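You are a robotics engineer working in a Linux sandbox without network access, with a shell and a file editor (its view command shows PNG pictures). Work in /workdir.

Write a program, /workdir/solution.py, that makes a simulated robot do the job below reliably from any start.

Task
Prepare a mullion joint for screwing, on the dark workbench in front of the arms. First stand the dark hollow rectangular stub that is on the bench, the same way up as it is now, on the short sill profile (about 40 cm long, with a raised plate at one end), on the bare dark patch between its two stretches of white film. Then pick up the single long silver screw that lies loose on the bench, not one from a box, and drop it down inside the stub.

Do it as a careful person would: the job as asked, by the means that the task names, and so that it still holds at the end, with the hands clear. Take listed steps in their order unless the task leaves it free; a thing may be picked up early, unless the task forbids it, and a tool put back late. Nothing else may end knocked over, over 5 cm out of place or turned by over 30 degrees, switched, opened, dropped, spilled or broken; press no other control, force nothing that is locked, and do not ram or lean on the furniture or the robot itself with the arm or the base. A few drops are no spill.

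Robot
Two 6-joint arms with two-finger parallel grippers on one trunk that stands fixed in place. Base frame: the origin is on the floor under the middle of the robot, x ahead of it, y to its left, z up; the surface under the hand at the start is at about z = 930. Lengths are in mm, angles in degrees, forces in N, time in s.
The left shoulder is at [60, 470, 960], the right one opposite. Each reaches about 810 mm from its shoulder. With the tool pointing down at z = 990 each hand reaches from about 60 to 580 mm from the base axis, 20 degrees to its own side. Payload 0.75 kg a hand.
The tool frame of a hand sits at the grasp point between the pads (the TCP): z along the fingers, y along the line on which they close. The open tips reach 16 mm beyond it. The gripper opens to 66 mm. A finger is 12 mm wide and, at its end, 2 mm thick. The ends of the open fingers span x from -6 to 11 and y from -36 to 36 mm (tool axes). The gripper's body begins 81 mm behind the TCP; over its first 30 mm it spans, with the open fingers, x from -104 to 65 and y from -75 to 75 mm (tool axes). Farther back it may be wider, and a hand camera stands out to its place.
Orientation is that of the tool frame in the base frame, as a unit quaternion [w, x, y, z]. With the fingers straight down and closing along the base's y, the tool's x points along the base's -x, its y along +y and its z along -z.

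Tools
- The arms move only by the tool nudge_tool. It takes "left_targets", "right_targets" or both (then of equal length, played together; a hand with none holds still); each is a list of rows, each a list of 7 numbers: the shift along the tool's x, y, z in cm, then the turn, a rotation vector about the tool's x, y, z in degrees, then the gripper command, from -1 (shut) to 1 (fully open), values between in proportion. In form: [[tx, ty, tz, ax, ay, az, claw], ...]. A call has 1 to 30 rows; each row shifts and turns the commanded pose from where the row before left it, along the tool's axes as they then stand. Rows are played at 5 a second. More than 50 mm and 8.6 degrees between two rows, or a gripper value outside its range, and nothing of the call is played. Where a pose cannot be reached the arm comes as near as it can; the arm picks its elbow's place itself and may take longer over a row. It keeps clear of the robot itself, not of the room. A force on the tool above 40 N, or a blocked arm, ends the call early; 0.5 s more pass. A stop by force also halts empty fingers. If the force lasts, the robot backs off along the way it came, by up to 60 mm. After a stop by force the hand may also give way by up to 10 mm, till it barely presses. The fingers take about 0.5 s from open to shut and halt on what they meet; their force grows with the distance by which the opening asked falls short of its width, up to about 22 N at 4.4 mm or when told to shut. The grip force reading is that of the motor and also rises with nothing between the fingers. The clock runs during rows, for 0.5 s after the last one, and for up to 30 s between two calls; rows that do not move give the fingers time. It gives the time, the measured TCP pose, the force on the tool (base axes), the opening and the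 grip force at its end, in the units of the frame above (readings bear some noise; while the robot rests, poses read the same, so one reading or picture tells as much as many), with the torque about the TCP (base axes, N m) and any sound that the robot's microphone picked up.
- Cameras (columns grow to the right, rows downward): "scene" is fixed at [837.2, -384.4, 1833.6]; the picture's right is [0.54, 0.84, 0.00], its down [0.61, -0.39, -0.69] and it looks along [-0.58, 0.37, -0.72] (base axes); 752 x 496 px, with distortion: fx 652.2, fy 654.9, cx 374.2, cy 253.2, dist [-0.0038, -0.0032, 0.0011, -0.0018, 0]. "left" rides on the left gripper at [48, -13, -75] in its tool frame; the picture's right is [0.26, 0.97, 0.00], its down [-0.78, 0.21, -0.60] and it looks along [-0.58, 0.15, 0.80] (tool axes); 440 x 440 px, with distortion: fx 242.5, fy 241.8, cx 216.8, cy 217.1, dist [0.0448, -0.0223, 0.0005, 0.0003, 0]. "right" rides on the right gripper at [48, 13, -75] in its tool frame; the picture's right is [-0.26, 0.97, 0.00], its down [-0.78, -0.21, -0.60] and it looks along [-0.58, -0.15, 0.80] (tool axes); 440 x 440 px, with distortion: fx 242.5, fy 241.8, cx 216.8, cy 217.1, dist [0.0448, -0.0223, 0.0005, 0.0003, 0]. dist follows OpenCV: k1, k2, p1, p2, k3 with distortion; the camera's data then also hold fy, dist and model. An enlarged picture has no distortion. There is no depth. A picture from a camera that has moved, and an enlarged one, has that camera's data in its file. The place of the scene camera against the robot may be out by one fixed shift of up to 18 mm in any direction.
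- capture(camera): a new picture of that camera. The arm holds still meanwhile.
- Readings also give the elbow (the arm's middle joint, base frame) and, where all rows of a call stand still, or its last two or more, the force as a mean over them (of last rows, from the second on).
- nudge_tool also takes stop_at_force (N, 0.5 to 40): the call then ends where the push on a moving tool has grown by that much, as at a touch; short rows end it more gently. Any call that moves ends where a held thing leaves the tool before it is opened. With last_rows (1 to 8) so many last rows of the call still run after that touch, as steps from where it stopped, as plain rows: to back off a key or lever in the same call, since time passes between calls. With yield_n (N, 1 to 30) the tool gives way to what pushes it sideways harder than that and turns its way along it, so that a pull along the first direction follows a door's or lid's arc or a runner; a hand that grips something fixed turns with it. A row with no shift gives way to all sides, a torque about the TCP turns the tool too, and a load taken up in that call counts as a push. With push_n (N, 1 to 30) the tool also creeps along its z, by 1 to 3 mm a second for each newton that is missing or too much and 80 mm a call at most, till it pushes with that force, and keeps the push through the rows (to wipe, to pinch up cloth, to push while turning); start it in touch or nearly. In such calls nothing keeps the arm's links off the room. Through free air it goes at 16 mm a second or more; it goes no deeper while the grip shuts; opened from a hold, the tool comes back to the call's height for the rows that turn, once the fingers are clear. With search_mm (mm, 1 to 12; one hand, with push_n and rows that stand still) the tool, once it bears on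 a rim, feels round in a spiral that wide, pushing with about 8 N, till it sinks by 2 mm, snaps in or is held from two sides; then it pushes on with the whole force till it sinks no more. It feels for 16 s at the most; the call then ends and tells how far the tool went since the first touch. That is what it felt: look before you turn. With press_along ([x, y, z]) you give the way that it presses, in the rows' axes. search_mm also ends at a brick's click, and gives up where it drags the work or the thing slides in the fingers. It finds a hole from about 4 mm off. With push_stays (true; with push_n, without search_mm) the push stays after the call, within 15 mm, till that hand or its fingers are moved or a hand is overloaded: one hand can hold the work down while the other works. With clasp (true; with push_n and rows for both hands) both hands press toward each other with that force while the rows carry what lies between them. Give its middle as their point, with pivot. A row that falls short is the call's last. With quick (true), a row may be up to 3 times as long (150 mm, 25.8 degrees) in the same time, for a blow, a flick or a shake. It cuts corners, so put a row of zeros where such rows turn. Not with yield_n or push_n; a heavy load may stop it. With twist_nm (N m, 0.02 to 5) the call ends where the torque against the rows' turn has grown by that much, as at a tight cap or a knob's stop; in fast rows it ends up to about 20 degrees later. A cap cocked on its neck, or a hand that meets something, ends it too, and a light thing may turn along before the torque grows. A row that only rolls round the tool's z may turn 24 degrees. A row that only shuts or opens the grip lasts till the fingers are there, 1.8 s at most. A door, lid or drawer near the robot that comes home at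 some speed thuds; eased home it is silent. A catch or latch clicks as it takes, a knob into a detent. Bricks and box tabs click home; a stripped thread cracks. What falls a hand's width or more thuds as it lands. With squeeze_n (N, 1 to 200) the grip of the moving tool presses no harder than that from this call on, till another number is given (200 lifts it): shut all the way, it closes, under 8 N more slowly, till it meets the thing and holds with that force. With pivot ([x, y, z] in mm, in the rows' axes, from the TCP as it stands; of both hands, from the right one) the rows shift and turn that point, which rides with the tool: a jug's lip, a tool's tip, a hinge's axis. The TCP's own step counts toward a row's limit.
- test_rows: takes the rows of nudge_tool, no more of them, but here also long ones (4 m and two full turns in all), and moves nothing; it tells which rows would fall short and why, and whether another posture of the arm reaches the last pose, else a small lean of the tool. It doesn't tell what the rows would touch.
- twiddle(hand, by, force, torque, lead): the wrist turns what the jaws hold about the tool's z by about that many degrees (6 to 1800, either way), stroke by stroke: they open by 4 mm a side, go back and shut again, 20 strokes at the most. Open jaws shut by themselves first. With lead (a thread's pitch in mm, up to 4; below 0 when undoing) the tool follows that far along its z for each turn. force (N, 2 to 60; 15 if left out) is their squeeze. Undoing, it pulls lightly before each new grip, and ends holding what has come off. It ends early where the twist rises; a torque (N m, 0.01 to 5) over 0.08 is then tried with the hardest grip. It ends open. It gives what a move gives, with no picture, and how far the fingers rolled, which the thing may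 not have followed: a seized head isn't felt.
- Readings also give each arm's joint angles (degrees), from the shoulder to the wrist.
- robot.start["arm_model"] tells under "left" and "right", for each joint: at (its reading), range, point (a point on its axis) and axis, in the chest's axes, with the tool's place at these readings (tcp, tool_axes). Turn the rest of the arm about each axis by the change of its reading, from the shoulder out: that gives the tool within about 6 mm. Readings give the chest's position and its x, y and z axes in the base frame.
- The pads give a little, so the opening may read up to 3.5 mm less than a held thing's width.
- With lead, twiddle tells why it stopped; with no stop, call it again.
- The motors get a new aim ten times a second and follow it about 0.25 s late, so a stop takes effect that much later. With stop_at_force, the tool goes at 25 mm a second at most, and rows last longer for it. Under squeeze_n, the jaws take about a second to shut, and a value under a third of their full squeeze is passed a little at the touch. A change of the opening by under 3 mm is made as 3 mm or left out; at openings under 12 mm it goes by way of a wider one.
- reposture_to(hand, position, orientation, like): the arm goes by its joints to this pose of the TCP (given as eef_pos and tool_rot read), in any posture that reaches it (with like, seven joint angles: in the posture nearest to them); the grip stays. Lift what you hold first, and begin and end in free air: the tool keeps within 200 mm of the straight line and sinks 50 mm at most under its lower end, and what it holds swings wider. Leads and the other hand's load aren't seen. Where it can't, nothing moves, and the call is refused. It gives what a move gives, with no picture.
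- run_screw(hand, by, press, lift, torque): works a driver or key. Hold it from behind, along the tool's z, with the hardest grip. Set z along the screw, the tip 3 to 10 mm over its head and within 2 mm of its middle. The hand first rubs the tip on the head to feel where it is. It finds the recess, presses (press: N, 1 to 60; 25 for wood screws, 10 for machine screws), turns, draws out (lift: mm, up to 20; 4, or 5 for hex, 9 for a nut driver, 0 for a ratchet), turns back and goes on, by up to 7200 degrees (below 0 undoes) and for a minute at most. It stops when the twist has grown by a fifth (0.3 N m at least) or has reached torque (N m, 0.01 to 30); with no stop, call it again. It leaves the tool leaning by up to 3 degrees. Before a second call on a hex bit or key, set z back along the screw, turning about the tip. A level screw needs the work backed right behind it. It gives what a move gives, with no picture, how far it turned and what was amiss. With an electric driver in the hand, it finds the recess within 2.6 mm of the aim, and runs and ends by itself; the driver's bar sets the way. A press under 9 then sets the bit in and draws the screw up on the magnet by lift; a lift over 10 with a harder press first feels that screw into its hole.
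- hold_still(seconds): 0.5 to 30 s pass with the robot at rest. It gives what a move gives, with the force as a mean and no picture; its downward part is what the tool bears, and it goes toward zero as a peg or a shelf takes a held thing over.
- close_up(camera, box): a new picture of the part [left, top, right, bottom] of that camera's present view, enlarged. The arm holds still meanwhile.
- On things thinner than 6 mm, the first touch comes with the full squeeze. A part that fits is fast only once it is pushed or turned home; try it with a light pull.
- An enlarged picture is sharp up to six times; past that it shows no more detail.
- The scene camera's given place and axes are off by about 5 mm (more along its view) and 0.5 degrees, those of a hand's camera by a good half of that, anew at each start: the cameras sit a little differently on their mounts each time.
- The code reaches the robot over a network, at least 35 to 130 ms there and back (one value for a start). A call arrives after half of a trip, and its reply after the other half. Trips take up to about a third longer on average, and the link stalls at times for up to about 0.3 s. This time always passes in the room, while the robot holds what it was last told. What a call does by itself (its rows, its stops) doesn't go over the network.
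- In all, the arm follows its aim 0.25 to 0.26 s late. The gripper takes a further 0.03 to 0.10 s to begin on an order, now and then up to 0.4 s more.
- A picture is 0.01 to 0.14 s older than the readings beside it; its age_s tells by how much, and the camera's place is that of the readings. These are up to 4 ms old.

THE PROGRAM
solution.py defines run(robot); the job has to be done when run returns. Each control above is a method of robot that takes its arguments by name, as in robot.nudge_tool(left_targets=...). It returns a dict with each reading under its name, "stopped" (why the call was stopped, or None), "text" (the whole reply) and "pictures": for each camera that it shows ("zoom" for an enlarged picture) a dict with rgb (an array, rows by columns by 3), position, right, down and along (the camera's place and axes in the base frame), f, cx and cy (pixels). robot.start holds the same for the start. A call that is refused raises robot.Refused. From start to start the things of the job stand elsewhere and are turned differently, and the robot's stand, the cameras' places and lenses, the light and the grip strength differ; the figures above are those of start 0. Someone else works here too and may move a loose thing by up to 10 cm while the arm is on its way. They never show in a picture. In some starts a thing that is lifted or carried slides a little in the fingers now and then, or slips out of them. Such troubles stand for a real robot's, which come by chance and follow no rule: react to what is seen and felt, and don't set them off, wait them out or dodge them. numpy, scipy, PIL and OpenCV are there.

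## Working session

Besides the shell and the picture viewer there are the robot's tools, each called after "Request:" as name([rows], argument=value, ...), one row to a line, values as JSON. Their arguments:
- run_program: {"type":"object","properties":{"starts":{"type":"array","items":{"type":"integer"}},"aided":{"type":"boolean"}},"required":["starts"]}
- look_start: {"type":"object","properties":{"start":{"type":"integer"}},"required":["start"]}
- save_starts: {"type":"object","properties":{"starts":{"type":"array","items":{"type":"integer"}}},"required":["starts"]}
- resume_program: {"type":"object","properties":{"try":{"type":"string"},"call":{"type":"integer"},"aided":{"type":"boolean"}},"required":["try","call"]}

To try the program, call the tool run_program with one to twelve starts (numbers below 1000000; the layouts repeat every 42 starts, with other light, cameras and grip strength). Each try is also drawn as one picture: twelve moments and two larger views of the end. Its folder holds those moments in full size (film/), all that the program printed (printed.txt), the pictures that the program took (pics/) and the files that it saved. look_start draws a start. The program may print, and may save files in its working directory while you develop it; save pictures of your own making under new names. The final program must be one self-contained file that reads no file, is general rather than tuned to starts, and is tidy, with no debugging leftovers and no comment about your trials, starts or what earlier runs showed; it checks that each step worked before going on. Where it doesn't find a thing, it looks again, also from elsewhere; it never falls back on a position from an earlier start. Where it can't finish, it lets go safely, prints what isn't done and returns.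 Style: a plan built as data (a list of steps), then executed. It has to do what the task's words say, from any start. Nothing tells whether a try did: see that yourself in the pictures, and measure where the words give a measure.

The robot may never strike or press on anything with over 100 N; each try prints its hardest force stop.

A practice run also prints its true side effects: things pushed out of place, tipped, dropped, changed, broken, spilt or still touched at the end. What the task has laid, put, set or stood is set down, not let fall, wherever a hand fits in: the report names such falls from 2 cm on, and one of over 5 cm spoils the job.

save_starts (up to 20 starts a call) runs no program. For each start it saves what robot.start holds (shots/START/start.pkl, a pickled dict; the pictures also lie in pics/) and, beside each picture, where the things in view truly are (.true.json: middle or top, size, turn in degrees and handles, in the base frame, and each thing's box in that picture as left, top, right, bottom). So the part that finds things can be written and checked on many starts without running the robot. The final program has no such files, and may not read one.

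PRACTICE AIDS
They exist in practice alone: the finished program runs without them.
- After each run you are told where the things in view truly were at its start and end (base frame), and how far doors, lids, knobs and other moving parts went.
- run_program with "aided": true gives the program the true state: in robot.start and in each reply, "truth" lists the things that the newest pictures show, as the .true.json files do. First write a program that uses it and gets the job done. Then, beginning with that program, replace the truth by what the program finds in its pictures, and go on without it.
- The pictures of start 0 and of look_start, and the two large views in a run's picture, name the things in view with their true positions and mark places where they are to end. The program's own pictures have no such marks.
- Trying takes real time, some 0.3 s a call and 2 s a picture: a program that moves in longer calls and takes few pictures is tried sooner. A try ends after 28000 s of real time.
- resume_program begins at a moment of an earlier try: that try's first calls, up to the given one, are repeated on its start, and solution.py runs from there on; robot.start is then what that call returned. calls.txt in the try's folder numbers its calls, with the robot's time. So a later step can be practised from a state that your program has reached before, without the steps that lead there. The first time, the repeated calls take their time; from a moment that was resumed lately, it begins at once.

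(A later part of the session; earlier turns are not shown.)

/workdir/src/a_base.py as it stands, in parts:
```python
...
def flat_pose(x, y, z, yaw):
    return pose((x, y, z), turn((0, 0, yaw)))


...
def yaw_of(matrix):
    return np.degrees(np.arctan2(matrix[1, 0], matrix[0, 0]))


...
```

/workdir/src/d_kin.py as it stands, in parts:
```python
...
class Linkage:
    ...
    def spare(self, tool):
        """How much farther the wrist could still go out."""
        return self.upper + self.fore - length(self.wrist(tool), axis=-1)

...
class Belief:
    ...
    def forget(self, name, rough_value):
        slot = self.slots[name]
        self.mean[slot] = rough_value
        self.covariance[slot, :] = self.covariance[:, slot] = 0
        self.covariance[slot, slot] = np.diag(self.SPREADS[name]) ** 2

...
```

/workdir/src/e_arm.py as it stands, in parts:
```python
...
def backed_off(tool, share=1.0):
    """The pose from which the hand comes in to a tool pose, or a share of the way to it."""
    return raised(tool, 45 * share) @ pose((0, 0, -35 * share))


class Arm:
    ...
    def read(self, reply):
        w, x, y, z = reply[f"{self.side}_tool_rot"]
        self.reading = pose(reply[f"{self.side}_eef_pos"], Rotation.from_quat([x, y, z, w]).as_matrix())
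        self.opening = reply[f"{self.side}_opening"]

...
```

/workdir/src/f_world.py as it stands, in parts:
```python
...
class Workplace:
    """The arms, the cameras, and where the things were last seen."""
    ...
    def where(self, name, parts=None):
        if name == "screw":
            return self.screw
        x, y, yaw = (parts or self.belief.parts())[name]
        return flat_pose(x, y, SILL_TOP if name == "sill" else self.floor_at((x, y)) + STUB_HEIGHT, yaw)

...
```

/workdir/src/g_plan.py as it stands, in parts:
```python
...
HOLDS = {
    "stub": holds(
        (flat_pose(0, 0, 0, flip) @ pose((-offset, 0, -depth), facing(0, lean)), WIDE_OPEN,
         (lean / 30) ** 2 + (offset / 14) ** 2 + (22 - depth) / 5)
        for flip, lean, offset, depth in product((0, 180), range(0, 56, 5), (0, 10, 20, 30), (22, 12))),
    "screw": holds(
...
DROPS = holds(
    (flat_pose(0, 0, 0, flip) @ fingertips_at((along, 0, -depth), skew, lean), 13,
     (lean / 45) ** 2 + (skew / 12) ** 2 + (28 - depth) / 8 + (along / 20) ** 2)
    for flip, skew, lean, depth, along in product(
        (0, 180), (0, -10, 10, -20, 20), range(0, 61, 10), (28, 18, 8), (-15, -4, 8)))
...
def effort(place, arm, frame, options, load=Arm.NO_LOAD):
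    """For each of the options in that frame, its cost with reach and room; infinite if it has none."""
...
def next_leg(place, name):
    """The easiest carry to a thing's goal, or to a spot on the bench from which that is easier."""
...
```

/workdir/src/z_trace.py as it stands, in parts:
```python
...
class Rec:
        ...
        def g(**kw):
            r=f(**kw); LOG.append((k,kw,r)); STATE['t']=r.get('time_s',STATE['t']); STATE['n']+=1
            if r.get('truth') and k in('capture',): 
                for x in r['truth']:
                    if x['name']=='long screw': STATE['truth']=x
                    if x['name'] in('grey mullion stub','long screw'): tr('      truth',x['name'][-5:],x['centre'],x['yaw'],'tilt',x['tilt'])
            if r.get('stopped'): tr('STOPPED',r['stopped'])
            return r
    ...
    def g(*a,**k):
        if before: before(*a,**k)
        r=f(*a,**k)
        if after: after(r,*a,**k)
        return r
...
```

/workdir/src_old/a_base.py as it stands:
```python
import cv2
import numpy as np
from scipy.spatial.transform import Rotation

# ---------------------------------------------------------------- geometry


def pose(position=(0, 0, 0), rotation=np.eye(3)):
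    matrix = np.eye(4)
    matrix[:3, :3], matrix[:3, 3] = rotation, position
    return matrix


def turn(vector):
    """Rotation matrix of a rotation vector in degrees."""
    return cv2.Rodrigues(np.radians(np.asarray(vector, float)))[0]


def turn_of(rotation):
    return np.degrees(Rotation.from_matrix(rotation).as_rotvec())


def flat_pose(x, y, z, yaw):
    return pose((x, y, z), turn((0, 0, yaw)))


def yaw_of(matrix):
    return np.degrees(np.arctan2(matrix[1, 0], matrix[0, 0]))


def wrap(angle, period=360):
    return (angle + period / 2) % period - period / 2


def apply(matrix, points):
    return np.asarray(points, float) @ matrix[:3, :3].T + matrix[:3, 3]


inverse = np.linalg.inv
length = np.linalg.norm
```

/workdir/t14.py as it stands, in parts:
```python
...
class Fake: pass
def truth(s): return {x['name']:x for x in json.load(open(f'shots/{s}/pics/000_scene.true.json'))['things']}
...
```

```bash
cd /workdir && cat src/a_base.py src/b_view.py src/c_find.py; cat t15.py; cat s.sh; python t15.py runs/015_start30 33 64
```

```text
"""Stands the mullion stub on the sill's bare patch and drops the long screw into it.

Lengths are in mm and angles in degrees. A pose is a 4 x 4 matrix in the base frame.
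"""
from collections import Counter, namedtuple
from contextlib import suppress
from copy import copy
from itertools import product

import cv2
import numpy as np
from numpy.linalg import inv as inverse, norm as length
from scipy.spatial.transform import Rotation

# ---------------------------------------------------------------- geometry


def pose(position=(0, 0, 0), rotation=np.eye(3)):
    matrix = np.eye(4)
    matrix[:3, :3], matrix[:3, 3] = rotation, position
    return matrix


def turn(vector):
    """Rotation matrix of a rotation vector."""
    return cv2.Rodrigues(np.radians(np.asarray(vector, float)))[0]


def motion(numbers):
    """Pose of a shift followed by a rotation vector."""
    return pose(numbers[:3], turn(numbers[3:]))


def gap(start, end):
    """The motion from one pose to another, in the axes of the first."""
    step = inverse(start) @ end
    return np.r_[step[:3, 3], np.degrees(Rotation.from_matrix(step[:3, :3]).as_rotvec())]


def flat_pose(x, y, z, yaw):
    return pose((x, y, z), turn((0, 0, yaw)))


def raised(matrix, height):
    return pose((0, 0, height)) @ matrix


def yaw_of(matrix):
    return np.degrees(np.arctan2(matrix[1, 0], matrix[0, 0]))


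def wrap(angle, period=360):
    return (angle + period / 2) % period - period / 2


def apply(matrix, points):
    """Points moved by a pose, or by each of a stack of poses."""
    return np.asarray(points, float) @ np.swapaxes(matrix[..., :3, :3], -1, -2) + matrix[..., None, :3, 3]


def box_points(low, high, spacing=1000):
    """Points on the faces of a box; only its corners unless a spacing is given."""
    ticks = [np.linspace(a, b, 1 + int(np.ceil((b - a) / spacing))) for a, b in zip(low, high)]
    points = np.array(list(product(*ticks)))
    return points[((points == low) | (points == high)).any(axis=1)]


def box_distance(points, low, high):
    """Distance of points from a box, below zero inside it."""
    beyond = np.maximum(np.subtract(low, points), np.subtract(points, high))
    return length(np.maximum(beyond, 0), axis=-1) + np.minimum(beyond.max(axis=-1), 0)


def slope_of(function, numbers):
    """The Jacobian of a function, with one column for each number."""
    value = function(numbers)
    return np.array([function(numbers + 0.01 * unit) - value for unit in np.eye(len(numbers))]).T / 0.01


# ---------------------------------------------------------------- pictures


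def camera_pose(picture):
    axes = np.array([picture["right"], picture["down"], picture["along"]], float).T
    return pose(picture["position"], Rotation.from_matrix(axes).as_matrix())


def blur(image, sigma):
    return cv2.GaussianBlur(image, (0, 0), sigma)


def lookup(image, pixels):
    """Bilinear samples of an image at an array of pixels; 0 outside it."""
    if pixels.ndim == 2:
        return lookup(image, pixels[None])[0]
    grid = np.clip(pixels, -9999, 9999).astype(np.float32)
    return cv2.remap(image, grid[..., 0], grid[..., 1], cv2.INTER_LINEAR)


class View:
    """An undistorted picture, where it was taken from, and which pixels are usable."""

    def __init__(self, camera, picture):
        self.camera = camera
        self.pose = self.told = camera_pose(picture)
        self.focal = np.array([picture["f"], picture.get("fy", picture["f"])], float)
        self.centre = np.array([picture["cx"], picture["cy"]], float)
        self.gray = blur(np.asarray(picture["rgb"], np.float32).mean(axis=2), 0.6)
        self.clear = np.ones_like(self.gray)
        if picture.get("dist") is not None:
            lens = np.diag([*self.focal, 1.0])
            lens[:2, 2] = self.centre
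            maps = cv2.initUndistortRectifyMap(lens, np.array(picture["dist"], float), None, lens,
                                               self.gray.shape[::-1], cv2.CV_32FC1)
            self.gray = cv2.remap(self.gray, *maps, cv2.INTER_CUBIC, borderMode=cv2.BORDER_REPLICATE)
            self.clear = cv2.remap(self.clear, *maps, cv2.INTER_NEAREST)

    def project(self, points):
        local = (np.asarray(points, float) - self.pose[:3, 3]) @ self.pose[:3, :3]
        return local[..., :2] / np.maximum(local[..., 2:], 1e-3) * self.focal + self.centre

    def scale(self, point):
        """Pixels to the mm at that point."""
        return self.focal[0] / length(self.pose[:3, 3] - point)

    def sees(self, points):
        return lookup(self.clear, self.project(points)) > 0.99

    def without(self, shapes):
        """This view with the outlines of convex sets of points marked as unusable."""
        view = copy(self)
        view.clear = self.clear.copy()
        for points in shapes:
            ahead = points[(points - self.pose[:3, 3]) @ self.pose[:3, 2] > 5]
            if len(ahead) >= 3:
                hull = cv2.convexHull(np.clip(self.project(ahead), -9999, 9999).astype(np.int32))
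                cv2.fillConvexPoly(view.clear, hull, 0)
                cv2.polylines(view.clear, [hull], True, 0, 5)
        return view

    def from_above(self, image, area, z, step):
        """The level plane at z inside area (x0, y0, x1, y1): columns along x, rows along y."""
        x, y = np.meshgrid(np.arange(area[0], area[2], step), np.arange(area[1], area[3], step))
        pixels = self.project(np.stack([x, y, np.full(x.shape, z)], axis=-1))
        return lookup(image, pixels), lookup(self.clear, pixels) > 0.99


Sighting = namedtuple("Sighting", "relative noise seen agrees")


class Outline:
    """Points along a thing's straight edges.

    A line is (start, end, across, width). With a width it is a bright stripe; with none
    it is a step that gets brighter in the direction `across`.
    """

    def __init__(self, lines, spacing):
        rows = []
        for number, (start, end, across, width) in enumerate(lines):
            start, end = np.array(start, float), np.array(end, float)
            count = max(2, round(length(end - start) / spacing))
            for share in (np.arange(count) + 0.5) / count:
                rows.append([*(start + share * (end - start)),
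                             *((end - start) / length(end - start)), *across, width, number])
        rows = np.array(rows)
        self.points, self.along, self.across = rows[:, 0:3], rows[:, 3:6], rows[:, 6:9]
        self.width, self.line = rows[:, 9], rows[:, 10].astype(int)

    def pixels(self, view, where, shift=0):
        return view.project(apply(where, self.points + shift))

    def measure(self, view, where, reach):
        """Per point: the edge's normal in the picture, how far off it was found, and its contrast."""
        pixels = self.pixels(view, where)
        along = self.pixels(view, where, self.along) - pixels
        normal = along[:, ::-1] * (1, -1) / (length(along, axis=1, keepdims=True) + 1e-9)
        scale = np.sum((self.pixels(view, where, self.across) - pixels) * normal, axis=1)
        normal *= np.where(scale < 0, -1, 1)[:, None]
        half = np.where(self.width > 0, np.maximum(np.abs(scale) * self.width / 2, 1.1), 0)[:, None]
        offsets = np.linspace(-reach, reach, 1 + 2 * int(min(4 * reach, 20 + reach)))

        def profile(image, shift):
            return lookup(image, pixels[:, None] + (offsets + shift)[..., None] * normal[:, None])

        rise = np.maximum(profile(view.gray, 1 - half) - profile(view.gray, -1 - half), 0)
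        fall = np.maximum(profile(view.gray, half - 1) - profile(view.gray, half + 1), 0)
        response = np.where(half > 0, np.sqrt(rise * fall), rise)
        usable = np.minimum(profile(view.clear, -1 - half), profile(view.clear, half + 1)) > 0.99
        best = np.argmax(response * usable * (1 - 0.5 * (offsets / reach) ** 2), axis=1)
        contrast = response[np.arange(len(best)), best]
        return normal, offsets[best], np.where(usable[:, len(offsets) // 2], contrast, np.nan)

    def slope(self, view, place, numbers, normal):
        return slope_of(lambda n: np.sum(self.pixels(view, place(n)) * normal, axis=1), numbers)

    def fit(self, view, place, numbers, reach):
        """Adjusts the numbers of place(numbers) -> pose, each about 1 in size, to the picture."""
        for reach in [*np.geomspace(max(reach, 2), 2, 8), 2, 2]:
            normal, offset, contrast = self.measure(view, place(numbers), reach)
            contrast = np.nan_to_num(contrast)
            if np.count_nonzero(contrast) < 12:
                break
            weight = np.minimum(contrast / np.median(contrast[contrast > 0]), 1) ** 2
            slope, change = self.slope(view, place, numbers, normal), np.zeros(len(numbers))
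            for scale in (reach, 0.5 * reach, 0.25 * reach):
                trust = weight / (1 + ((offset - slope @ change) / scale) ** 2) ** 2 / (0.1 + scale ** 2)
                change = np.linalg.solve((slope.T * trust) @ slope + np.eye(len(numbers)),
                                         (slope.T * trust) @ offset - numbers)
            numbers = numbers + change
        return numbers

    def sighting(self, view, where, least_contrast):
        """Which points are in view, which lie on their edges, and how well they fix the pose."""
        normal, offset, contrast = self.measure(view, where, 3)
        agrees = (np.abs(offset) <= 1) & (np.nan_to_num(contrast) > least_contrast)
        slope = self.slope(view, lambda n: where @ motion(n), np.zeros(6), normal)[agrees]
        relative = inverse(view.pose) @ where
        depth = np.r_[0.004 * inverse(relative)[:3, 3], 0, 0, 0]
        noise = (inverse(slope.T @ slope / 2 + 1e-4 * np.eye(6))
                 + np.diag([0.5, 0.5, 0.5, 0.2, 0.2, 0.2]) ** 2 + np.outer(depth, depth))
        return Sighting(relative, noise, ~np.isnan(contrast), agrees)

    def sight(self, view, guess, doubt):
        """The best sighting near a guessed pose whose error has the covariance `doubt`."""
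        root = np.linalg.cholesky(doubt)

        def place(numbers):
            return guess @ motion(root @ numbers)

        normal = self.measure(view, guess, 1)[0]
        spread = np.median(length(self.slope(view, place, np.zeros(6), normal), axis=1))
        fits = [self.fit(view, place, np.zeros(6), min(share * spread, 60)) for share in (2.5, 1.2, 0.4)]
        return max((self.sighting(view, place(numbers), 12) for numbers in fits), key=support)


def support(sighting):
    return sighting.agrees.sum() - 0.25 * sighting.seen.sum()


def agreement(sighting):
    return sighting.agrees.sum() / max(sighting.seen.sum(), 1)


# ---------------------------------------------------------------- the things of the job

BENCH = 930.0
SILL_TOP = BENCH + 45
WORK_AREA = (200, -520, 850, 620)

# The sill's frame lies on top, amid the bare patch, with x toward the plate.
PATCH = (59.5, 48.0)
FILM_SPANS = ((-321.0, -PATCH[0]), (PATCH[0], 97.0))
SILL_BOX = ((-322, -63, -45), (135, 63, 0))
PLATE_BOX = ((97, -63, 0), (135, 63, 52))

# The stub's frame lies amid its upper cut face, with x along it.
STUB_HEIGHT, STUB_WIDTH = 50.0, 54.0
STUB_BOX = ((-58.5, -27, -STUB_HEIGHT), (58.5, 27, 0))
BORE_BOX = ((-48, -24, -2 * STUB_HEIGHT), (44, 24, STUB_HEIGHT))

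# The screw's frame lies amid its shaft, with x along it.
SCREW_LENGTH, SCREW_WIDTH, SCREW_LEVEL = 54.0, 4.8, 3.5
SCREW_BOX = ((-27, -4.5, -SCREW_LEVEL), (27, 4.5, 4.5))


def stripe(x0, y0, x1, y1, width):
    return (x0, y0, 0), (x1, y1, 0), (0, 1, 0) if y0 == y1 else (1, 0, 0), width


def border(x0, y0, x1, y1, brighter):
    return (x0, y0, 0), (x1, y1, 0), (*brighter, 0), 0


RIM = Outline([stripe(-51.9, -10, -51.9, 10, 2.3), stripe(48.1, -9, 48.1, 9, 2.3),
               stripe(57.6, -26, 57.6, 26, 2.8)]
              + [line for s in (1, -1) for line in (
                  stripe(-58, 25.8 * s, 50, 25.8 * s, 2.3), stripe(-58.1, 15.3 * s, -58.1, 23.4 * s, 2.0),
                  stripe(-51.9, 18.3 * s, -51.9, 23.4 * s, 2.3), stripe(48.1, 18.3 * s, 48.1, 23.4 * s, 2.3))],
              2.0)

# The first two lines are the ends of the bare patch.
FILM = Outline([border(x, -46, x, 46, (side, 0))
                for x, side in ((-PATCH[0], -1), (PATCH[0], 1), (FILM_SPANS[0][0], 1))]
               + [border(x0 + 2, PATCH[1] * s, x1 - 2, PATCH[1] * s, (0, -s))
                  for x0, x1 in FILM_SPANS for s in (1, -1)], 4.0)


def area_round(point, radius):
    return point[0] - radius, point[1] - radius, point[0] + radius, point[1] + radius


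def best_matches(feature, template, yaws, area, z, step, count):
    """The level poses at which a square template, drawn along x, best fits a view from above."""
    middle = ((len(template) - 1) / 2,) * 2
    scores = np.array([cv2.filter2D(
        feature.astype(np.float32), -1,
        cv2.warpAffine(template.astype(np.float32), cv2.getRotationMatrix2D(middle, -yaw, 1), template.shape),
        borderType=cv2.BORDER_CONSTANT) for yaw in yaws])
    score, found = scores.max(axis=0), []
    while len(found) < count and score.max() > 0:
        row, column = np.unravel_index(np.argmax(score), score.shape)
        found.append(flat_pose(area[0] + column * step, area[1] + row * step, z,
                               yaws[np.argmax(scores[:, row, column])]))
        cv2.circle(score, (int(column), int(row)), int(22 / step), 0, -1)
    return found


def stub_guesses(view, area, z):
    """Places that show thin bright lines laid out like the stub's cut face."""
    size = 2 * int(1.5 + 4 * view.focal[0] / max(view.pose[2, 3] - z, 60)) + 1
    thin = cv2.morphologyEx(view.gray, cv2.MORPH_TOPHAT, np.ones((size, size), np.uint8))
    lines, clear = view.from_above(np.clip(thin / 70, 0, 1), area, z, 1)
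    template = np.zeros((81, 81))
    for x, y, _ in np.vstack([RIM.points, -RIM.points]):
        template[round(40 + y / 2), round(40 + x / 2)] = 1
    return best_matches(blur(lines * clear, 0.8)[::2, ::2], blur(template, 1.2) - blur(template, 4),
                        range(0, 180, 6), area, z, 2, 3)


def sill_guesses(view, area, z):
    """Places that show a long and a short bright stretch with a dark one between them."""
    gray, clear = view.from_above(view.gray, area, z, 3)
    if not clear.any():
        return []
    bright = (np.clip(gray / (np.median(gray[clear]) + 1) - 1, 0, 0.7) - 0.3) * clear
    x, y = np.meshgrid(*[np.arange(-360, 361, 6)] * 2)
    within = np.abs(y) < PATCH[1]
    template = -0.6 * ((np.abs(y) < PATCH[1] + 30) & (x > -350) & (x < 125))
    template[within & (np.abs(x) < PATCH[0])] = -1.5
    for (x0, x1), weight in zip(FILM_SPANS, (1, 2.5)):
        template[within & (x > x0) & (x < x1)] = weight
    guesses = best_matches(blur(bright, 0.8)[::2, ::2], template, range(0, 360, 5), area, z, 6, 3)
    return guesses + [guess @ flat_pose(sum(FILM_SPANS[0]), 0, 0, 180) for guess in guesses]


def shows_rim(sighting):
    return sighting.seen.mean() > 0.4 and agreement(sighting) > 0.8


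def shows_film(sighting):
    return sighting.agrees.sum() > 45 and agreement(sighting) > 0.85


def shows_patch(sighting):
    return shows_film(sighting) and all(sighting.agrees[FILM.line == end].sum() >= 7 for end in (0, 1))


def screws_in(view, area, z):
    """(score, pose) of lone bars of sharp, fine texture that are as long as the screw."""
    scale = view.scale(((area[0] + area[2]) / 2, (area[1] + area[3]) / 2, z))
    shade = np.log(np.maximum(view.gray, 0) + 15)
    fine = np.abs(blur(shade, max(0.3, 0.3 * scale)) - blur(shade, max(1.0, 1.5 * scale)))
    rough, clear = view.from_above(blur(fine, max(0.5, 0.8 * scale)), area, z, 1)
    if not clear.any():
        return []
    rough = np.clip((rough - 2 * np.median(rough[clear])) / 0.06, 0, 1) * clear
    along, across = np.meshgrid(np.arange(-42, 43), np.arange(-42, 43))
    shaft = (np.abs(along) <= 22) & (np.abs(across) <= 2)
    flanks = (np.abs(along) <= 26) & (np.abs(np.abs(across) - 11) <= 2)
    ends = (np.abs(np.abs(along) - 38) <= 3) & (np.abs(across) <= 3)
    near = (np.abs(along) <= 35) & (np.abs(across) <= 7)
    template = shaft / shaft.sum() - flanks / flanks.sum() - ends / ends.sum()

    def cut_out(image, where):
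        points = apply(where, np.stack([along, across, 0 * along], axis=-1))
        return lookup(image.astype(np.float32), points[..., :2] - area[:2])

    found = []
    for where in best_matches(rough[::2, ::2], template[::2, ::2], range(0, 180, 6), area, z, 2, 4):
        for _ in range(3):
            weight = (cut_out(rough, where) * near) ** 2 + 1e-9
            tilt, offset = np.polyfit(along[near], across[near], 1, w=np.sqrt(weight[near]))
            filled = np.minimum(weight.sum(axis=0) / 2, 1)
            where = where @ flat_pose(np.average(along[0], weights=filled), offset, 0,
                                      np.degrees(np.arctan(tilt)))
        texture = cut_out(rough + 0.3 * ~clear, where)
        thirds = np.array_split(texture[shaft].reshape(5, -1).mean(axis=0), 3)
        score = min(third.mean() for third in thirds) - texture[flanks].mean() - texture[ends].mean()
        if abs(filled.sum() - SCREW_LENGTH - 2) < 10:
            found.append((score, where))
    return sorted(found, key=lambda entry: -entry[0])
import pickle,sys,glob
exec(open('dev.py').read())
np.set_printoptions(suppress=True,precision=2,linewidth=200)
def jac(L,q):
    T=L.tool(q); J=np.zeros((6,6))
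    for i in range(6):
        d=np.zeros(6); d[i]=0.01
        U=L.tool(q+d); J[:3,i]=(U[:3,3]-T[:3,3])/1000/np.radians(.01); J[3:,i]=Rotation.from_matrix(U[:3,:3]@T[:3,:3].T).as_rotvec()/np.radians(.01)
    return J
if __name__=='__main__':
  d=sys.argv[1]; a,b=int(sys.argv[2]),int(sys.argv[3])
  LOG=pickle.load(open(d+'/log.pkl','rb')); st=LOG[0][2]
  Ls={s:Linkage(st['arm_model'][s],st['chest position']) for s in('left','right')}
  prev={}
  for n,(k,kw,r) in enumerate(LOG):
    if k!='nudge_tool': continue
    s='left' if 'left_targets' in kw else 'right'
    w,x,y,z=r[s+'_tool_rot']; T=pose(r[s+'_eef_pos'],Rotation.from_quat([x,y,z,w]).as_matrix())
    q=Ls[s].joints(T); W=np.r_[r[s+'_ft_force'],r[s+'_moment']]
    if a<=n<=b: print(n,s[0],'q',np.round(q,1),'sp %.0f'%Ls[s].spare(T),'F',W[:3],'|%.0f|'%length(W[:3]),'tau',jac(Ls[s],q).T@W,'STOP' if r['stopped'] else '')
#!/bin/bash
# short summary of a run's trace
for d in "$@"; do echo "== $d $(python f.py $d | cut -d' ' -f2-) touch: $(grep -o 'touched at .*' $d/trace.txt | cut -d' ' -f3 | tr '\n' ' ') nosight $(grep -c nosight $d/trace.txt)";  grep -E 'STOPPED|RECOVER|Trace|Error' $d/trace.txt | cut -c1-110; done
33 l q [-53.9  60.   18.7  -8.1  60.   12. ] sp 8 F [ 3.6 -3.8  6.7] |9| tau [ 0.61 -3.85 -2.87  0.07 -1.23 -0.01] 
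36 l q [-53.9  60.1  19.9  -8.1  59.   12. ] sp 9 F [ 4.4 -5.4  6. ] |9| tau [ 0.38 -3.33 -2.8   0.02 -1.4   0.04] 
37 l q [-54.9  60.3  22.2  -6.7  55.9   9.7] sp 11 F [ 7.6 -9.7  7.1] |14| tau [ 0.56 -3.97 -3.95 -0.09 -2.33  0.  ] 
38 l q [-55.1  59.5  21.   -6.8  57.   10.1] sp 10 F [-18.8  26.5  -9.8] |34| tau [-0.81  4.49  6.94  0.02  5.69  0.02] STOP
39 l q [-55.1  59.8  21.2  -6.6  56.9   9.8] sp 10 F [-3.5  3.4 -0.8] |5| tau [-0.75  0.31  0.83 -0.17  0.84 -0.  ] 
40 l q [-55.3  54.5  15.7  -6.1  66.4   8.6] sp 6 F [ 4.5 -6.9 -2.3] |9| tau [-0.03  2.27  0.23 -0.01 -1.26  0.02] 
41 l q [-55.2  54.3  15.5  -6.1  66.6   8.6] sp 6 F [ -5.9   5.1 -10.4] |13| tau [-1.36  5.49  4.25 -0.18  2.12 -0.01] 
42 l q [-54.9  57.3  23.8  -6.9  56.9   9.8] sp 13 F [-8.6 10.6  0. ] |14| tau [-0.97 -0.4   1.85 -0.06  2.52  0.08] 
45 l q [-54.9  57.5  23.6  -6.8  57.    9.7] sp 13 F [-16.4  22.   -6.1] |28| tau [-1.09  2.37  5.3  -0.02  4.8   0.06] 
46 l q [-55.3  60.6  21.9  -6.5  57.1   9.6] sp 11 F [-16.4  22.4  -4. ] |28| tau [-1.07  2.15  5.26 -0.04  5.19  0.03] 
47 l q [-55.3  60.3  20.5  -6.8  56.3   9.4] sp 10 F [-16.6  24.3  -8.4] |31| tau [-0.43  3.88  6.11  0.06  5.07 -0.  ] STOP
48 l q [-55.3  60.3  20.3  -6.8  56.4   9.3] sp 9 F [  8.3 -12.    6. ] |16| tau [ 0.24 -2.94 -3.55 -0.11 -2.51 -0.04] 
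49 l q [-54.9  55.7  14.5  -6.3  66.6   8.4] sp 5 F [-0.5 -0.2 -8. ] |8| tau [-0.35  4.92  2.92  0.01  0.68  0.01] 
50 l q [-54.9  55.8  13.4  -6.5  67.2   8.1] sp 4 F [ 10.4 -15.6   3.8] |19| tau [ 0.06  0.01 -2.25 -0.03 -3.2   0.  ] 
51 l q [-54.9  58.6  21.1  -6.6  58.    9.5] sp 10 F [ 2.9 -4.1  6.7] |8| tau [ 0.12 -3.82 -2.87 -0.02 -1.17  0.01] 
54 l q [-55.   59.3  20.5  -6.6  58.6   9.2] sp 10 F [-19.3  28.7  -8.9] |36| tau [-0.16  3.59  6.65  0.19  5.89  0.01] 
55 l q [-55.   60.2  21.5  -7.   56.6   9.7] sp 11 F [ 3.8 -4.7  7.3] |9| tau [ 0.37 -4.32 -3.3   0.03 -1.4   0.05] 
56 l q [-55.5  66.2  18.8  -6.4  54.3   9.5] sp 8 F [-18.   27.2  -3.2] |33| tau [-0.2   2.81  5.93  0.18  5.84  0.01] 
57 l q [-55.5  66.   19.8  -6.9  53.1   9.9] sp 9 F [ 17.3 -26.    9. ] |33| tau [ 0.26 -5.98 -7.34 -0.08 -5.36  0.04] 
58 l q [-55.5  65.2  20.6  -6.7  52.9   9.5] sp 10 F [ 12.2 -17.4   5.1] |22| tau [ 0.48 -3.18 -4.49 -0.14 -3.44 -0.07] 
59 l q [-55.5  65.   19.   -6.6  53.9  10. ] sp 8 F [ 20.  -29.3   3.4] |36| tau [ 0.54 -1.44 -5.08 -0.07 -5.21 -0.07] 
60 l q [-55.4  65.   20.6  -7.1  52.7   9.9] sp 10 F [  9.3 -14.9   6.4] |19| tau [-0.24 -4.06 -4.55 -0.15 -3.03  0.02] 
61 l q [-55.3  65.1  21.3  -6.7  52.1  10. ] sp 10 F [-14.6  20.1  -4.9] |25| tau [-0.81  3.18  5.02 -0.01  4.05 -0.01] 
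62 l q [-55.4  65.   20.7  -6.7  52.2   9.9] sp 10 F [ 0.9 -2.9  5.3] |6| tau [-0.66 -3.25 -2.16 -0.19 -0.62  0.04] 
63 l q [-55.3  65.   20.7  -6.7  52.5  10. ] sp 10 F [-10.   14.7  -3.3] |18| tau [-0.19  1.87  3.25  0.08  2.67  0.01] 
64 l q [-55.3  65.2  20.7  -6.8  52.6   9.9] sp 10 F [ 10.2 -14.6   6.2] |19| tau [ 0.37 -3.89 -4.45 -0.1  -3.   -0.04] 
```

```bash
cd /workdir && sed -n 148,175p src/e_arm.py; sed -n 1,62p src/f_world.py; cat t14.py; cat dev.py
```

```text
    def move_to(self, goal, pace, within=np.inf):
        self.move(self.path(self.tool(), goal, pace), within)

    def touch_down(self, goal):
        """Sinks by small steps till the hand stays behind; tells how far above `goal` that was."""
        height = self.tool()[2, 3] - goal[2, 3]
        for wanted in np.arange(height - 4, -32, -4):
            self.follow([self.above(goal, wanted)])
            before, height = height, self.tool()[2, 3] - goal[2, 3]
            if before - height < 1 and height - wanted > 8:
                self.follow([self.above(goal, height - 2)], turn_back=False)
                return height
        raise Setback("the hand met nothing on its way down")

    def set_grip(self, opening):
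        if opening != self.grip:
            self.grip = opening
            try:
                self.play(self.rows_to(self.aim))
            except Setback:
                # A stop halts the fingers and eases the hand, after which they can finish.
                self.play(self.rows_to(self.aim))


# ---------------------------------------------------------------- keeping track of the things


class Workplace:
    """The arms, the cameras, and where the things were last seen."""

    def __init__(self, robot):
        self.robot, self.belief = robot, Belief()
        self.arms = {side: Arm(robot, side, self.belief) for side in ("left", "right")}
        self.finger_pictures = {side: [] for side in self.arms}
        self.known, self.screw = set(), None

    def floor_at(self, point):
        """The height of the bench, or of the sill where that lies under the point."""
        if "sill" in self.known:
            on_top = apply(inverse(self.where("sill")), [(point[0], point[1], SILL_TOP - 1)])
            if box_distance(on_top, *SILL_BOX)[0] < 0:
                return SILL_TOP
        return BENCH

    def where(self, name, parts=None):
        if name == "screw":
            return self.screw
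        x, y, yaw = (parts or self.belief.parts())[name]
        return flat_pose(x, y, SILL_TOP if name == "sill" else self.floor_at((x, y)) + STUB_HEIGHT, yaw)

    def near_side(self):
        """A frame on the bench under the patch, with x along the sill and y toward the robot."""
        sill = raised(self.where("sill"), BENCH - SILL_TOP)
        return sill @ flat_pose(0, 0, 0, 0 if inverse(sill)[1, 3] > 0 else 180)

    def expect(self, name, where):
        """Notes roughly where a thing was set down."""
        self.known.add(name)
        if name == "screw":
            self.screw = where
        else:
            self.belief.forget(name, (*where[:2, 3], yaw_of(where)))

    def clearance(self, tools, points):
        """For each tool pose, how near points that ride with the tool come to the sill and the stub."""
        least = apply(tools, HAND_BODY)[..., 2].min(axis=-1) - BENCH
        if "sill" in self.known:
            local = apply(inverse(self.where("sill")) @ tools, points)
            apart = np.minimum(box_distance(local, *SILL_BOX), box_distance(local, *PLATE_BOX))
            least = np.minimum(least, apart.min(axis=-1))
        if "stub" in self.known:
            local = apply(inverse(self.where("stub")) @ tools, points)
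            apart = np.maximum(box_distance(local, *STUB_BOX), -box_distance(local, *BORE_BOX))
            least = np.minimum(least, apart.min(axis=-1))
        return least

    def camera(self, view, parts=None):
        """Where a view was truly taken from."""
        parts = parts or self.belief.parts()
        if view.camera == "scene":
            return view.told @ motion(parts["scene"])
        arm = self.arms[view.camera]
        return arm.tool(view.told @ inverse(arm.mount), parts) @ pose(parts[arm.side][6:]) @ arm.mount

from dev import *
import sys
class Fake: pass
def truth(s): return {x['name']:x for x in json.load(open(f'shots/{s}/pics/000_scene.true.json'))['things']}
def show(W,name,leg):
    T=W.where(name)@leg.hold; a=leg.arm
    s='%s c%.0f lean %.0f off %s op %d q%s sp %.0f'%(a.side[0],leg.cost,angles_of(T)[1],np.round(leg.hold[:3,3]).astype(int),leg.opening,np.round(a.linkage.joints(T)[3:]).astype(int),a.linkage.spare(backed_off(T)))
    if leg.end is not None:
        E=leg.end@leg.hold
        s+=' -> %s y%.0f q%s sp %.0f'%(np.round(leg.end[:2,3]).astype(int),angles_of(E)[0],np.round(a.linkage.joints(E)[3:]).astype(int),a.linkage.spare(backed_off(E)))
    return s
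for s in range(int(sys.argv[1]),int(sys.argv[2])):
    r=Fake(); r.start=pickle.load(open(f'shots/{s}/start.pkl','rb')); W=Workplace(r); g=truth(s); t0=time.time()
    st=g['grey mullion stub']; si=g['sill profile top']['top']; sc=g['long screw']
    W.belief.forget('sill',(si[0],si[1]+21.5,90)); W.belief.forget('stub',(*st['centre'][:2],st['yaw'])); W.screw=flat_pose(*sc['centre'][:2],933.5,sc['yaw']); W.known={'sill','stub','screw'}
    out=[]
    for name in('stub','screw'):
        for k in range(3):
            try: leg=next_leg(W,name)
            except Setback as e: out.append(str(e)); break
            leg=leg._replace(end=None if leg.end is None else W.where('sill')@leg.end)
            out.append(name[:2]+' '+show(W,name,leg))
            if name=='stub':
                W.belief.forget('stub',(*leg.end[:2,3],yaw_of(leg.end)))
                if leg.end[2,3]>1000: break
            elif leg.end is None:
                c=effort(W,leg.arm,W.where('stub'),DROPS); T=W.where('stub')@DROPS.poses[c.argmin()]; out[-1]+=' drop c%.0f lean %.0f tipz %.0f'%(c.min(),angles_of(T)[1],apply(T,[(7,0,16.5)])[0,2]-1025); break
            else: W.screw=leg.end
    print(s,'%.1fs'%(time.time()-t0),'\n     '.join(out))
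import glob
exec(''.join(open(f).read() for f in sorted(glob.glob('src/[a-h]_*.py'))))
import pickle,json,time
np.set_printoptions(suppress=True,precision=1,linewidth=200)
def quat2R(q): return Rotation.from_quat([q[1],q[2],q[3],q[0]]).as_matrix()
def reading(r,h): return pose(r[h+'_eef_pos'],quat2R(r[h+'_tool_rot']))
def save(f,im): cv2.imwrite(f,np.clip(im,0,255).astype(np.uint8)[...,::-1] if im.ndim==3 else np.clip(im,0,255).astype(np.uint8))
def draw(view,outline=None,s=None,extra=None):
    im=np.repeat(np.clip(255*(np.maximum(view.gray,0)/255)**0.7,0,255)[...,None],3,2).astype(np.uint8); im[view.clear<0.5]=im[view.clear<0.5]*np.array([1,.6,.6])
    im=np.ascontiguousarray(im)
    if extra is not None:
        for p in view.project(extra): cv2.circle(im,(int(np.clip(p[0],-999,2999)),int(np.clip(p[1],-999,2999))),0,(0,120,255),-1)
    if s is not None:
        for p,a,b in zip(outline.pixels(view,view.pose@s.relative),s.seen,s.agrees):
            if a: cv2.circle(im,(int(round(p[0])),int(round(p[1]))),1,(0,255,0) if b else (255,0,0),-1)
        cv2.putText(im,'seen %.2f agr %.2f n %d'%(s.seen.mean(),agreement(s),s.agrees.sum()),(5,430),0,.5,(255,255,0))
    return im
def sheet(f,ims,n,H=None):
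    if H: ims=[cv2.resize(i,(int(i.shape[1]*H/i.shape[0]),H),interpolation=cv2.INTER_AREA) for i in ims]
    rows=[np.hstack(ims[i:i+n]) for i in range(0,len(ims),n)]; W=max(r.shape[1] for r in rows)
    save(f,np.vstack([np.pad(r,((0,0),(0,W-r.shape[1]),(0,0))) for r in rows]))
```

View /workdir/shots/30/pics/000_scene.png

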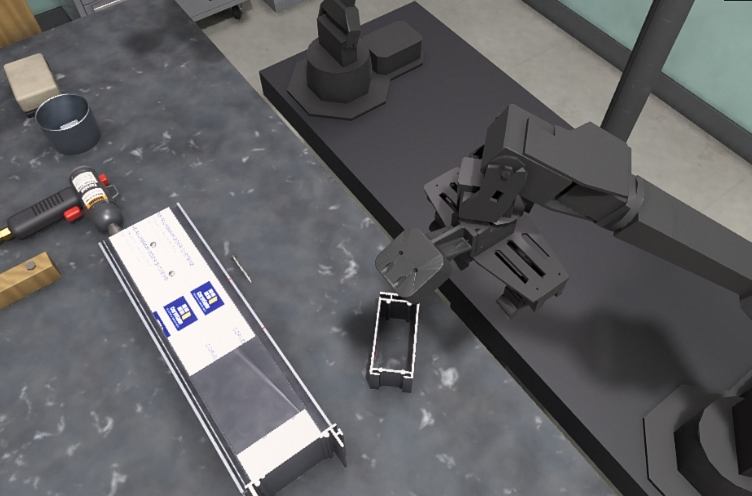

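```bash
cd /workdir && cat > t19.py <<'E'
from dev import *
import sys
exec(open('t14.py').read().split("for s in range")[0].replace('from dev import *',''))
def world(s):
    r=Fake(); r.start=pickle.load(open(f'shots/{s}/start.pkl','rb')); W=Workplace(r); g=truth(s)
    st=g['grey mullion stub']; si=g['sill profile top']['top']; sc=g['long screw']
    W.belief.forget('sill',(si[0],si[1]+21.5,90)); W.belief.forget('stub',(*st['centre'][:2],st['yaw'])); W.screw=flat_pose(*sc['centre'][:2],933.5,sc['yaw']); W.known={'sill','stub','screw'}
    return W
if __name__=='__main__':
  for s in range(int(sys.argv[1]),int(sys.argv[2])):
    W=world(s); line='%2d sill %s stub %s screw %s y%4.0f'%(s,np.round(W.where('sill')[:2,3]),np.round(W.where('stub')[:2,3]),np.round(W.screw[:2,3]),yaw_of(W.screw))
    for k in range(3):
        leg=next_leg(W,'stub'); end=W.where('sill')@leg.end
        a=leg.arm
        line+=' | st %s c%.0f sp %.0f/%.0f'%(a.side[0],leg.cost,a.linkage.spare(backed_off(W.where('stub')@leg.hold)),a.linkage.spare(backed_off(end@leg.hold)))
        W.belief.forget('stub',(*end[:2,3],yaw_of(end)))
        if end[2,3]>1000: break
    for a in W.arms.values():
        p=effort(W,a,W.screw,HOLDS['screw']); T=W.screw@HOLDS['screw'].poses[p.argmin()]
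        d=effort(W,a,W.where('stub'),DROPS); D=W.where('stub')@DROPS.poses[d.argmin()]
        line+=' | %s pick %.0f (sp %.0f) drop %.0f (sp %.0f)'%(a.side[0],p.min(),a.linkage.spare(T),d.min(),a.linkage.spare(D))
    leg=next_leg(W,'screw'); line+=' => %s %.0f %s'%(leg.arm.side[0],leg.cost,'relay' if leg.end is not None else '')
    print(line)
E
python t19.py 0 42
```

```text
 0 sill [550. 262.] stub [367. 192.] screw [442.  63.] y -80 | st l c5 sp 169/50 | l pick 4 (sp 76) drop 5 (sp 77) | r pick 9 (sp 41) drop inf (sp -311) => l 9 
 1 sill [550. 262.] stub [392. 305.] screw [414.  65.] y  79 | st l c5 sp 199/50 | l pick 4 (sp 78) drop 5 (sp 77) | r pick 6 (sp 45) drop inf (sp -302) => l 8 
 2 sill [550.  62.] stub [306.  92.] screw [ 394. -137.] y  20 | st l c11 sp 232/31 | l pick inf (sp -112) drop 9 (sp 62) | r pick 2 (sp 128) drop inf (sp -153) => r 26 relay
 3 sill [600. 212.] stub [406.  83.] screw [490.   0.] y  25 | st l c7 sp 80/47 | l pick 13 (sp 33) drop 7 (sp 74) | r pick 5 (sp 42) drop inf (sp -301) => l 19 
 4 sill [550.  62.] stub [352. -36.] screw [ 432. -136.] y -57 | st l c10 sp 128/32 | l pick 10 (sp 15) drop 9 (sp 53) | r pick 4 (sp 72) drop inf (sp -152) => l 19 
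 5 sill [550. 262.] stub [398. 214.] screw [446.  49.] y -24 | st l c6 sp 104/50 | l pick 3 (sp 70) drop 5 (sp 77) | r pick 16 (sp 31) drop inf (sp -310) => l 8 
 6 sill [550. 212.] stub [409.  99.] screw [413. -20.] y  82 | st l c5 sp 137/64 | l pick 6 (sp 50) drop 6 (sp 63) | r pick 3 (sp 65) drop inf (sp -263) => l 12 
 7 sill [550. 162.] stub [288. 188.] screw [408. -62.] y  -4 | st l c6 sp 250/38 | l pick 8 (sp 49) drop 7 (sp 82) | r pick 3 (sp 78) drop inf (sp -224) => l 15 
 8 sill [550. 312.] stub [309. 185.] screw [439.  89.] y 116 | st l c5 sp 166/68 | l pick 3 (sp 104) drop 4 (sp 95) | r pick 16 (sp 22) drop inf (sp -342) => l 8 
 9 sill [550.  62.] stub [310.  32.] screw [ 404. -132.] y -40 | st l c9 sp 129/32 | l pick 8 (sp 31) drop 9 (sp 53) | r pick 3 (sp 89) drop inf (sp -161) => l 17 
10 sill [650. 162.] stub [458. 123.] screw [515. -60.] y-116 | st l c10 sp 33/45 | l pick inf (sp -118) drop 9 (sp 48) | r pick 4 (sp 66) drop inf (sp -286) => r 31 relay
11 sill [600.  12.] stub [384.  69.] screw [ 503. -210.] y  84 | st l c15 sp 122/25 | l pick inf (sp -225) drop 13 (sp 25) | r pick 4 (sp 81) drop inf (sp -162) => r 36 relay
12 sill [550. 212.] stub [315. 138.] screw [410.  13.] y  55 | st l c6 sp 151/47 | l pick 8 (sp 51) drop 6 (sp 63) | r pick 4 (sp 52) drop inf (sp -263) => l 14 
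13 sill [550. 262.] stub [356.  58.] screw [430.  58.] y -17 | st l c5 sp 112/68 | l pick 3 (sp 82) drop 5 (sp 77) | r pick 14 (sp 29) drop inf (sp -311) => l 8 
14 sill [600. 112.] stub [331. -11.] screw [480. -97.] y 106 | st l c9 sp 101/34 | l pick 10 (sp 19) drop 9 (sp 55) | r pick 6 (sp 56) drop inf (sp -219) => l 19 
15 sill [650. 162.] stub [474. 124.] screw [509. -62.] y  88 | st l c10 sp 169/36 | l pick 12 (sp 35) drop 9 (sp 48) | r pick 6 (sp 60) drop inf (sp -296) => l 21 
16 sill [550. 262.] stub [387. 315.] screw [453.  48.] y 119 | st l c5 sp 200/50 | l pick 5 (sp 69) drop 5 (sp 77) | r pick inf (sp -72) drop inf (sp -310) => l 9 
17 sill [550. 262.] stub [366. 138.] screw [446.  28.] y 104 | st l c4 sp 171/69 | l pick 5 (sp 53) drop 5 (sp 77) | r pick 10 (sp 59) drop inf (sp -310) => l 10 
18 sill [600. 112.] stub [398. 120.] screw [491. -96.] y  40 | st l c9 sp 198/34 | l pick inf (sp -129) drop 9 (sp 55) | r pick 3 (sp 76) drop inf (sp -229) => r 28 relay
19 sill [600.  12.] stub [379.  24.] screw [ 464. -181.] y -63 | st l c15 sp 89/25 | l pick inf (sp -186) drop 13 (sp 25) | r pick 3 (sp 75) drop inf (sp -153) => r 34 relay
20 sill [600. 112.] stub [421. 157.] screw [ 486. -105.] y -80 | st l c9 sp 110/34 | l pick 12 (sp 37) drop 9 (sp 55) | r pick 5 (sp 61) drop inf (sp -219) => l 21 
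21 sill [550. 262.] stub [305. 109.] screw [439.  44.] y 180 | st l c5 sp 136/50 | l pick 4 (sp 52) drop 5 (sp 77) | r pick 8 (sp 45) drop inf (sp -302) => l 9 
22 sill [550. 162.] stub [285.  89.] screw [428. -60.] y -40 | st l c6 sp 195/38 | l pick 5 (sp 39) drop 7 (sp 82) | r pick 8 (sp 47) drop inf (sp -224) => l 12 
23 sill [550. 262.] stub [438. 307.] screw [446.  67.] y  32 | st l c12 sp 80/27 | l pick 7 (sp 57) drop 5 (sp 77) | r pick 7 (sp 51) drop inf (sp -302) => l 12 
24 sill [550. 262.] stub [348. 143.] screw [398.  47.] y  40 | st l c6 sp 105/50 | l pick 8 (sp 48) drop 5 (sp 77) | r pick 4 (sp 64) drop inf (sp -311) => l 13 
25 sill [550. 162.] stub [320. 158.] screw [456. -68.] y  94 | st l c6 sp 198/38 | l pick 9 (sp 47) drop 7 (sp 82) | r pick 6 (sp 70) drop inf (sp -234) => l 16 
26 sill [600. 262.] stub [422. 218.] screw [462.  31.] y 127 | st l c6 sp 179/31 | l pick 4 (sp 53) drop 6 (sp 97) | r pick 19 (sp 24) drop inf (sp -339) => l 10 
27 sill [550.  62.] stub [335.   3.] screw [ 445. -141.] y  33 | st l c10 sp 53/47 | l pick inf (sp -140) drop 9 (sp 53) | r pick 3 (sp 99) drop inf (sp -152) => r 27 relay
28 sill [550.  62.] stub [374. -91.] screw [ 441. -166.] y -40 | st l c9 sp 56/32 | l pick 14 (sp 17) drop 9 (sp 53) | r pick 3 (sp 90) drop inf (sp -152) => l 23 
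29 sill [650. -38.] stub [434. -45.] screw [ 536. -239.] y  84 | st r c16 sp 121/26 | l pick inf (sp -266) drop inf (sp -212) | r pick 4 (sp 62) drop 18 (sp 14) => r 22 
30 sill [550.  62.] stub [354. 105.] screw [ 461. -128.] y -90 | st l c9 sp 90/32 | l pick inf (sp -140) drop 9 (sp 53) | r pick 8 (sp 104) drop inf (sp -152) => r 32 relay
31 sill [600. 112.] stub [387.  15.] screw [453. -96.] y-125 | st l c9 sp 58/34 | l pick inf (sp -109) drop 9 (sp 55) | r pick 3 (sp 102) drop inf (sp -228) => r 27 relay
32 sill [600. 112.] stub [442.  60.] screw [475. -86.] y -49 | st l c9 sp 81/34 | l pick 7 (sp 32) drop 9 (sp 55) | r pick 11 (sp 48) drop inf (sp -228) => l 16 
33 sill [650.  62.] stub [487. 107.] screw [ 549. -149.] y 148 | st l c14 sp 128/26 | l pick inf (sp -202) drop 14 (sp 21) | r pick 7 (sp 53) drop inf (sp -229) => r 40 relay
34 sill [650. -38.] stub [ 403. -179.] screw [ 505. -240.] y -33 | st r c16 sp 247/26 | l pick inf (sp -255) drop inf (sp -212) | r pick 2 (sp 87) drop 18 (sp 14) => r 20 
35 sill [650.  62.] stub [439.  11.] screw [ 519. -131.] y -81 | st r c28 sp 70/37 | st l c14 sp 110/26 | l pick inf (sp -176) drop 14 (sp 21) | r pick 6 (sp 49) drop inf (sp -229) => r 37 relay
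36 sill [550. 262.] stub [420. 311.] screw [407.  59.] y 129 | st l c7 sp 89/50 | l pick 2 (sp 70) drop 5 (sp 77) | r pick 13 (sp 38) drop inf (sp -302) => l 7 
37 sill [550. 162.] stub [322. 125.] screw [417. -62.] y 172 | st l c6 sp 175/38 | l pick 8 (sp 52) drop 7 (sp 82) | r pick 4 (sp 69) drop inf (sp -234) => l 14 
38 sill [600. 112.] stub [349.  84.] screw [ 457. -122.] y  76 | st l c9 sp 172/34 | l pick 15 (sp 29) drop 9 (sp 55) | r pick 3 (sp 73) drop inf (sp -228) => l 24 
39 sill [650.  62.] stub [437. 105.] screw [ 548. -171.] y 112 | st l c27 sp 89/67 | st l c14 sp 166/27 | l pick inf (sp -218) drop 14 (sp 21) | r pick 11 (sp 63) drop inf (sp -229) => r 42 relay
40 sill [550. 262.] stub [386. 283.] screw [403.  60.] y -13 | st l c4 sp 229/69 | l pick 3 (sp 66) drop 5 (sp 77) | r pick 12 (sp 43) drop inf (sp -311) => l 8 
41 sill [550. 162.] stub [408. 101.] screw [398. -55.] y  26 | st l c6 sp 127/38 | l pick 16 (sp 36) drop 7 (sp 82) | r pick 2 (sp 69) drop inf (sp -224) => l 23 
```

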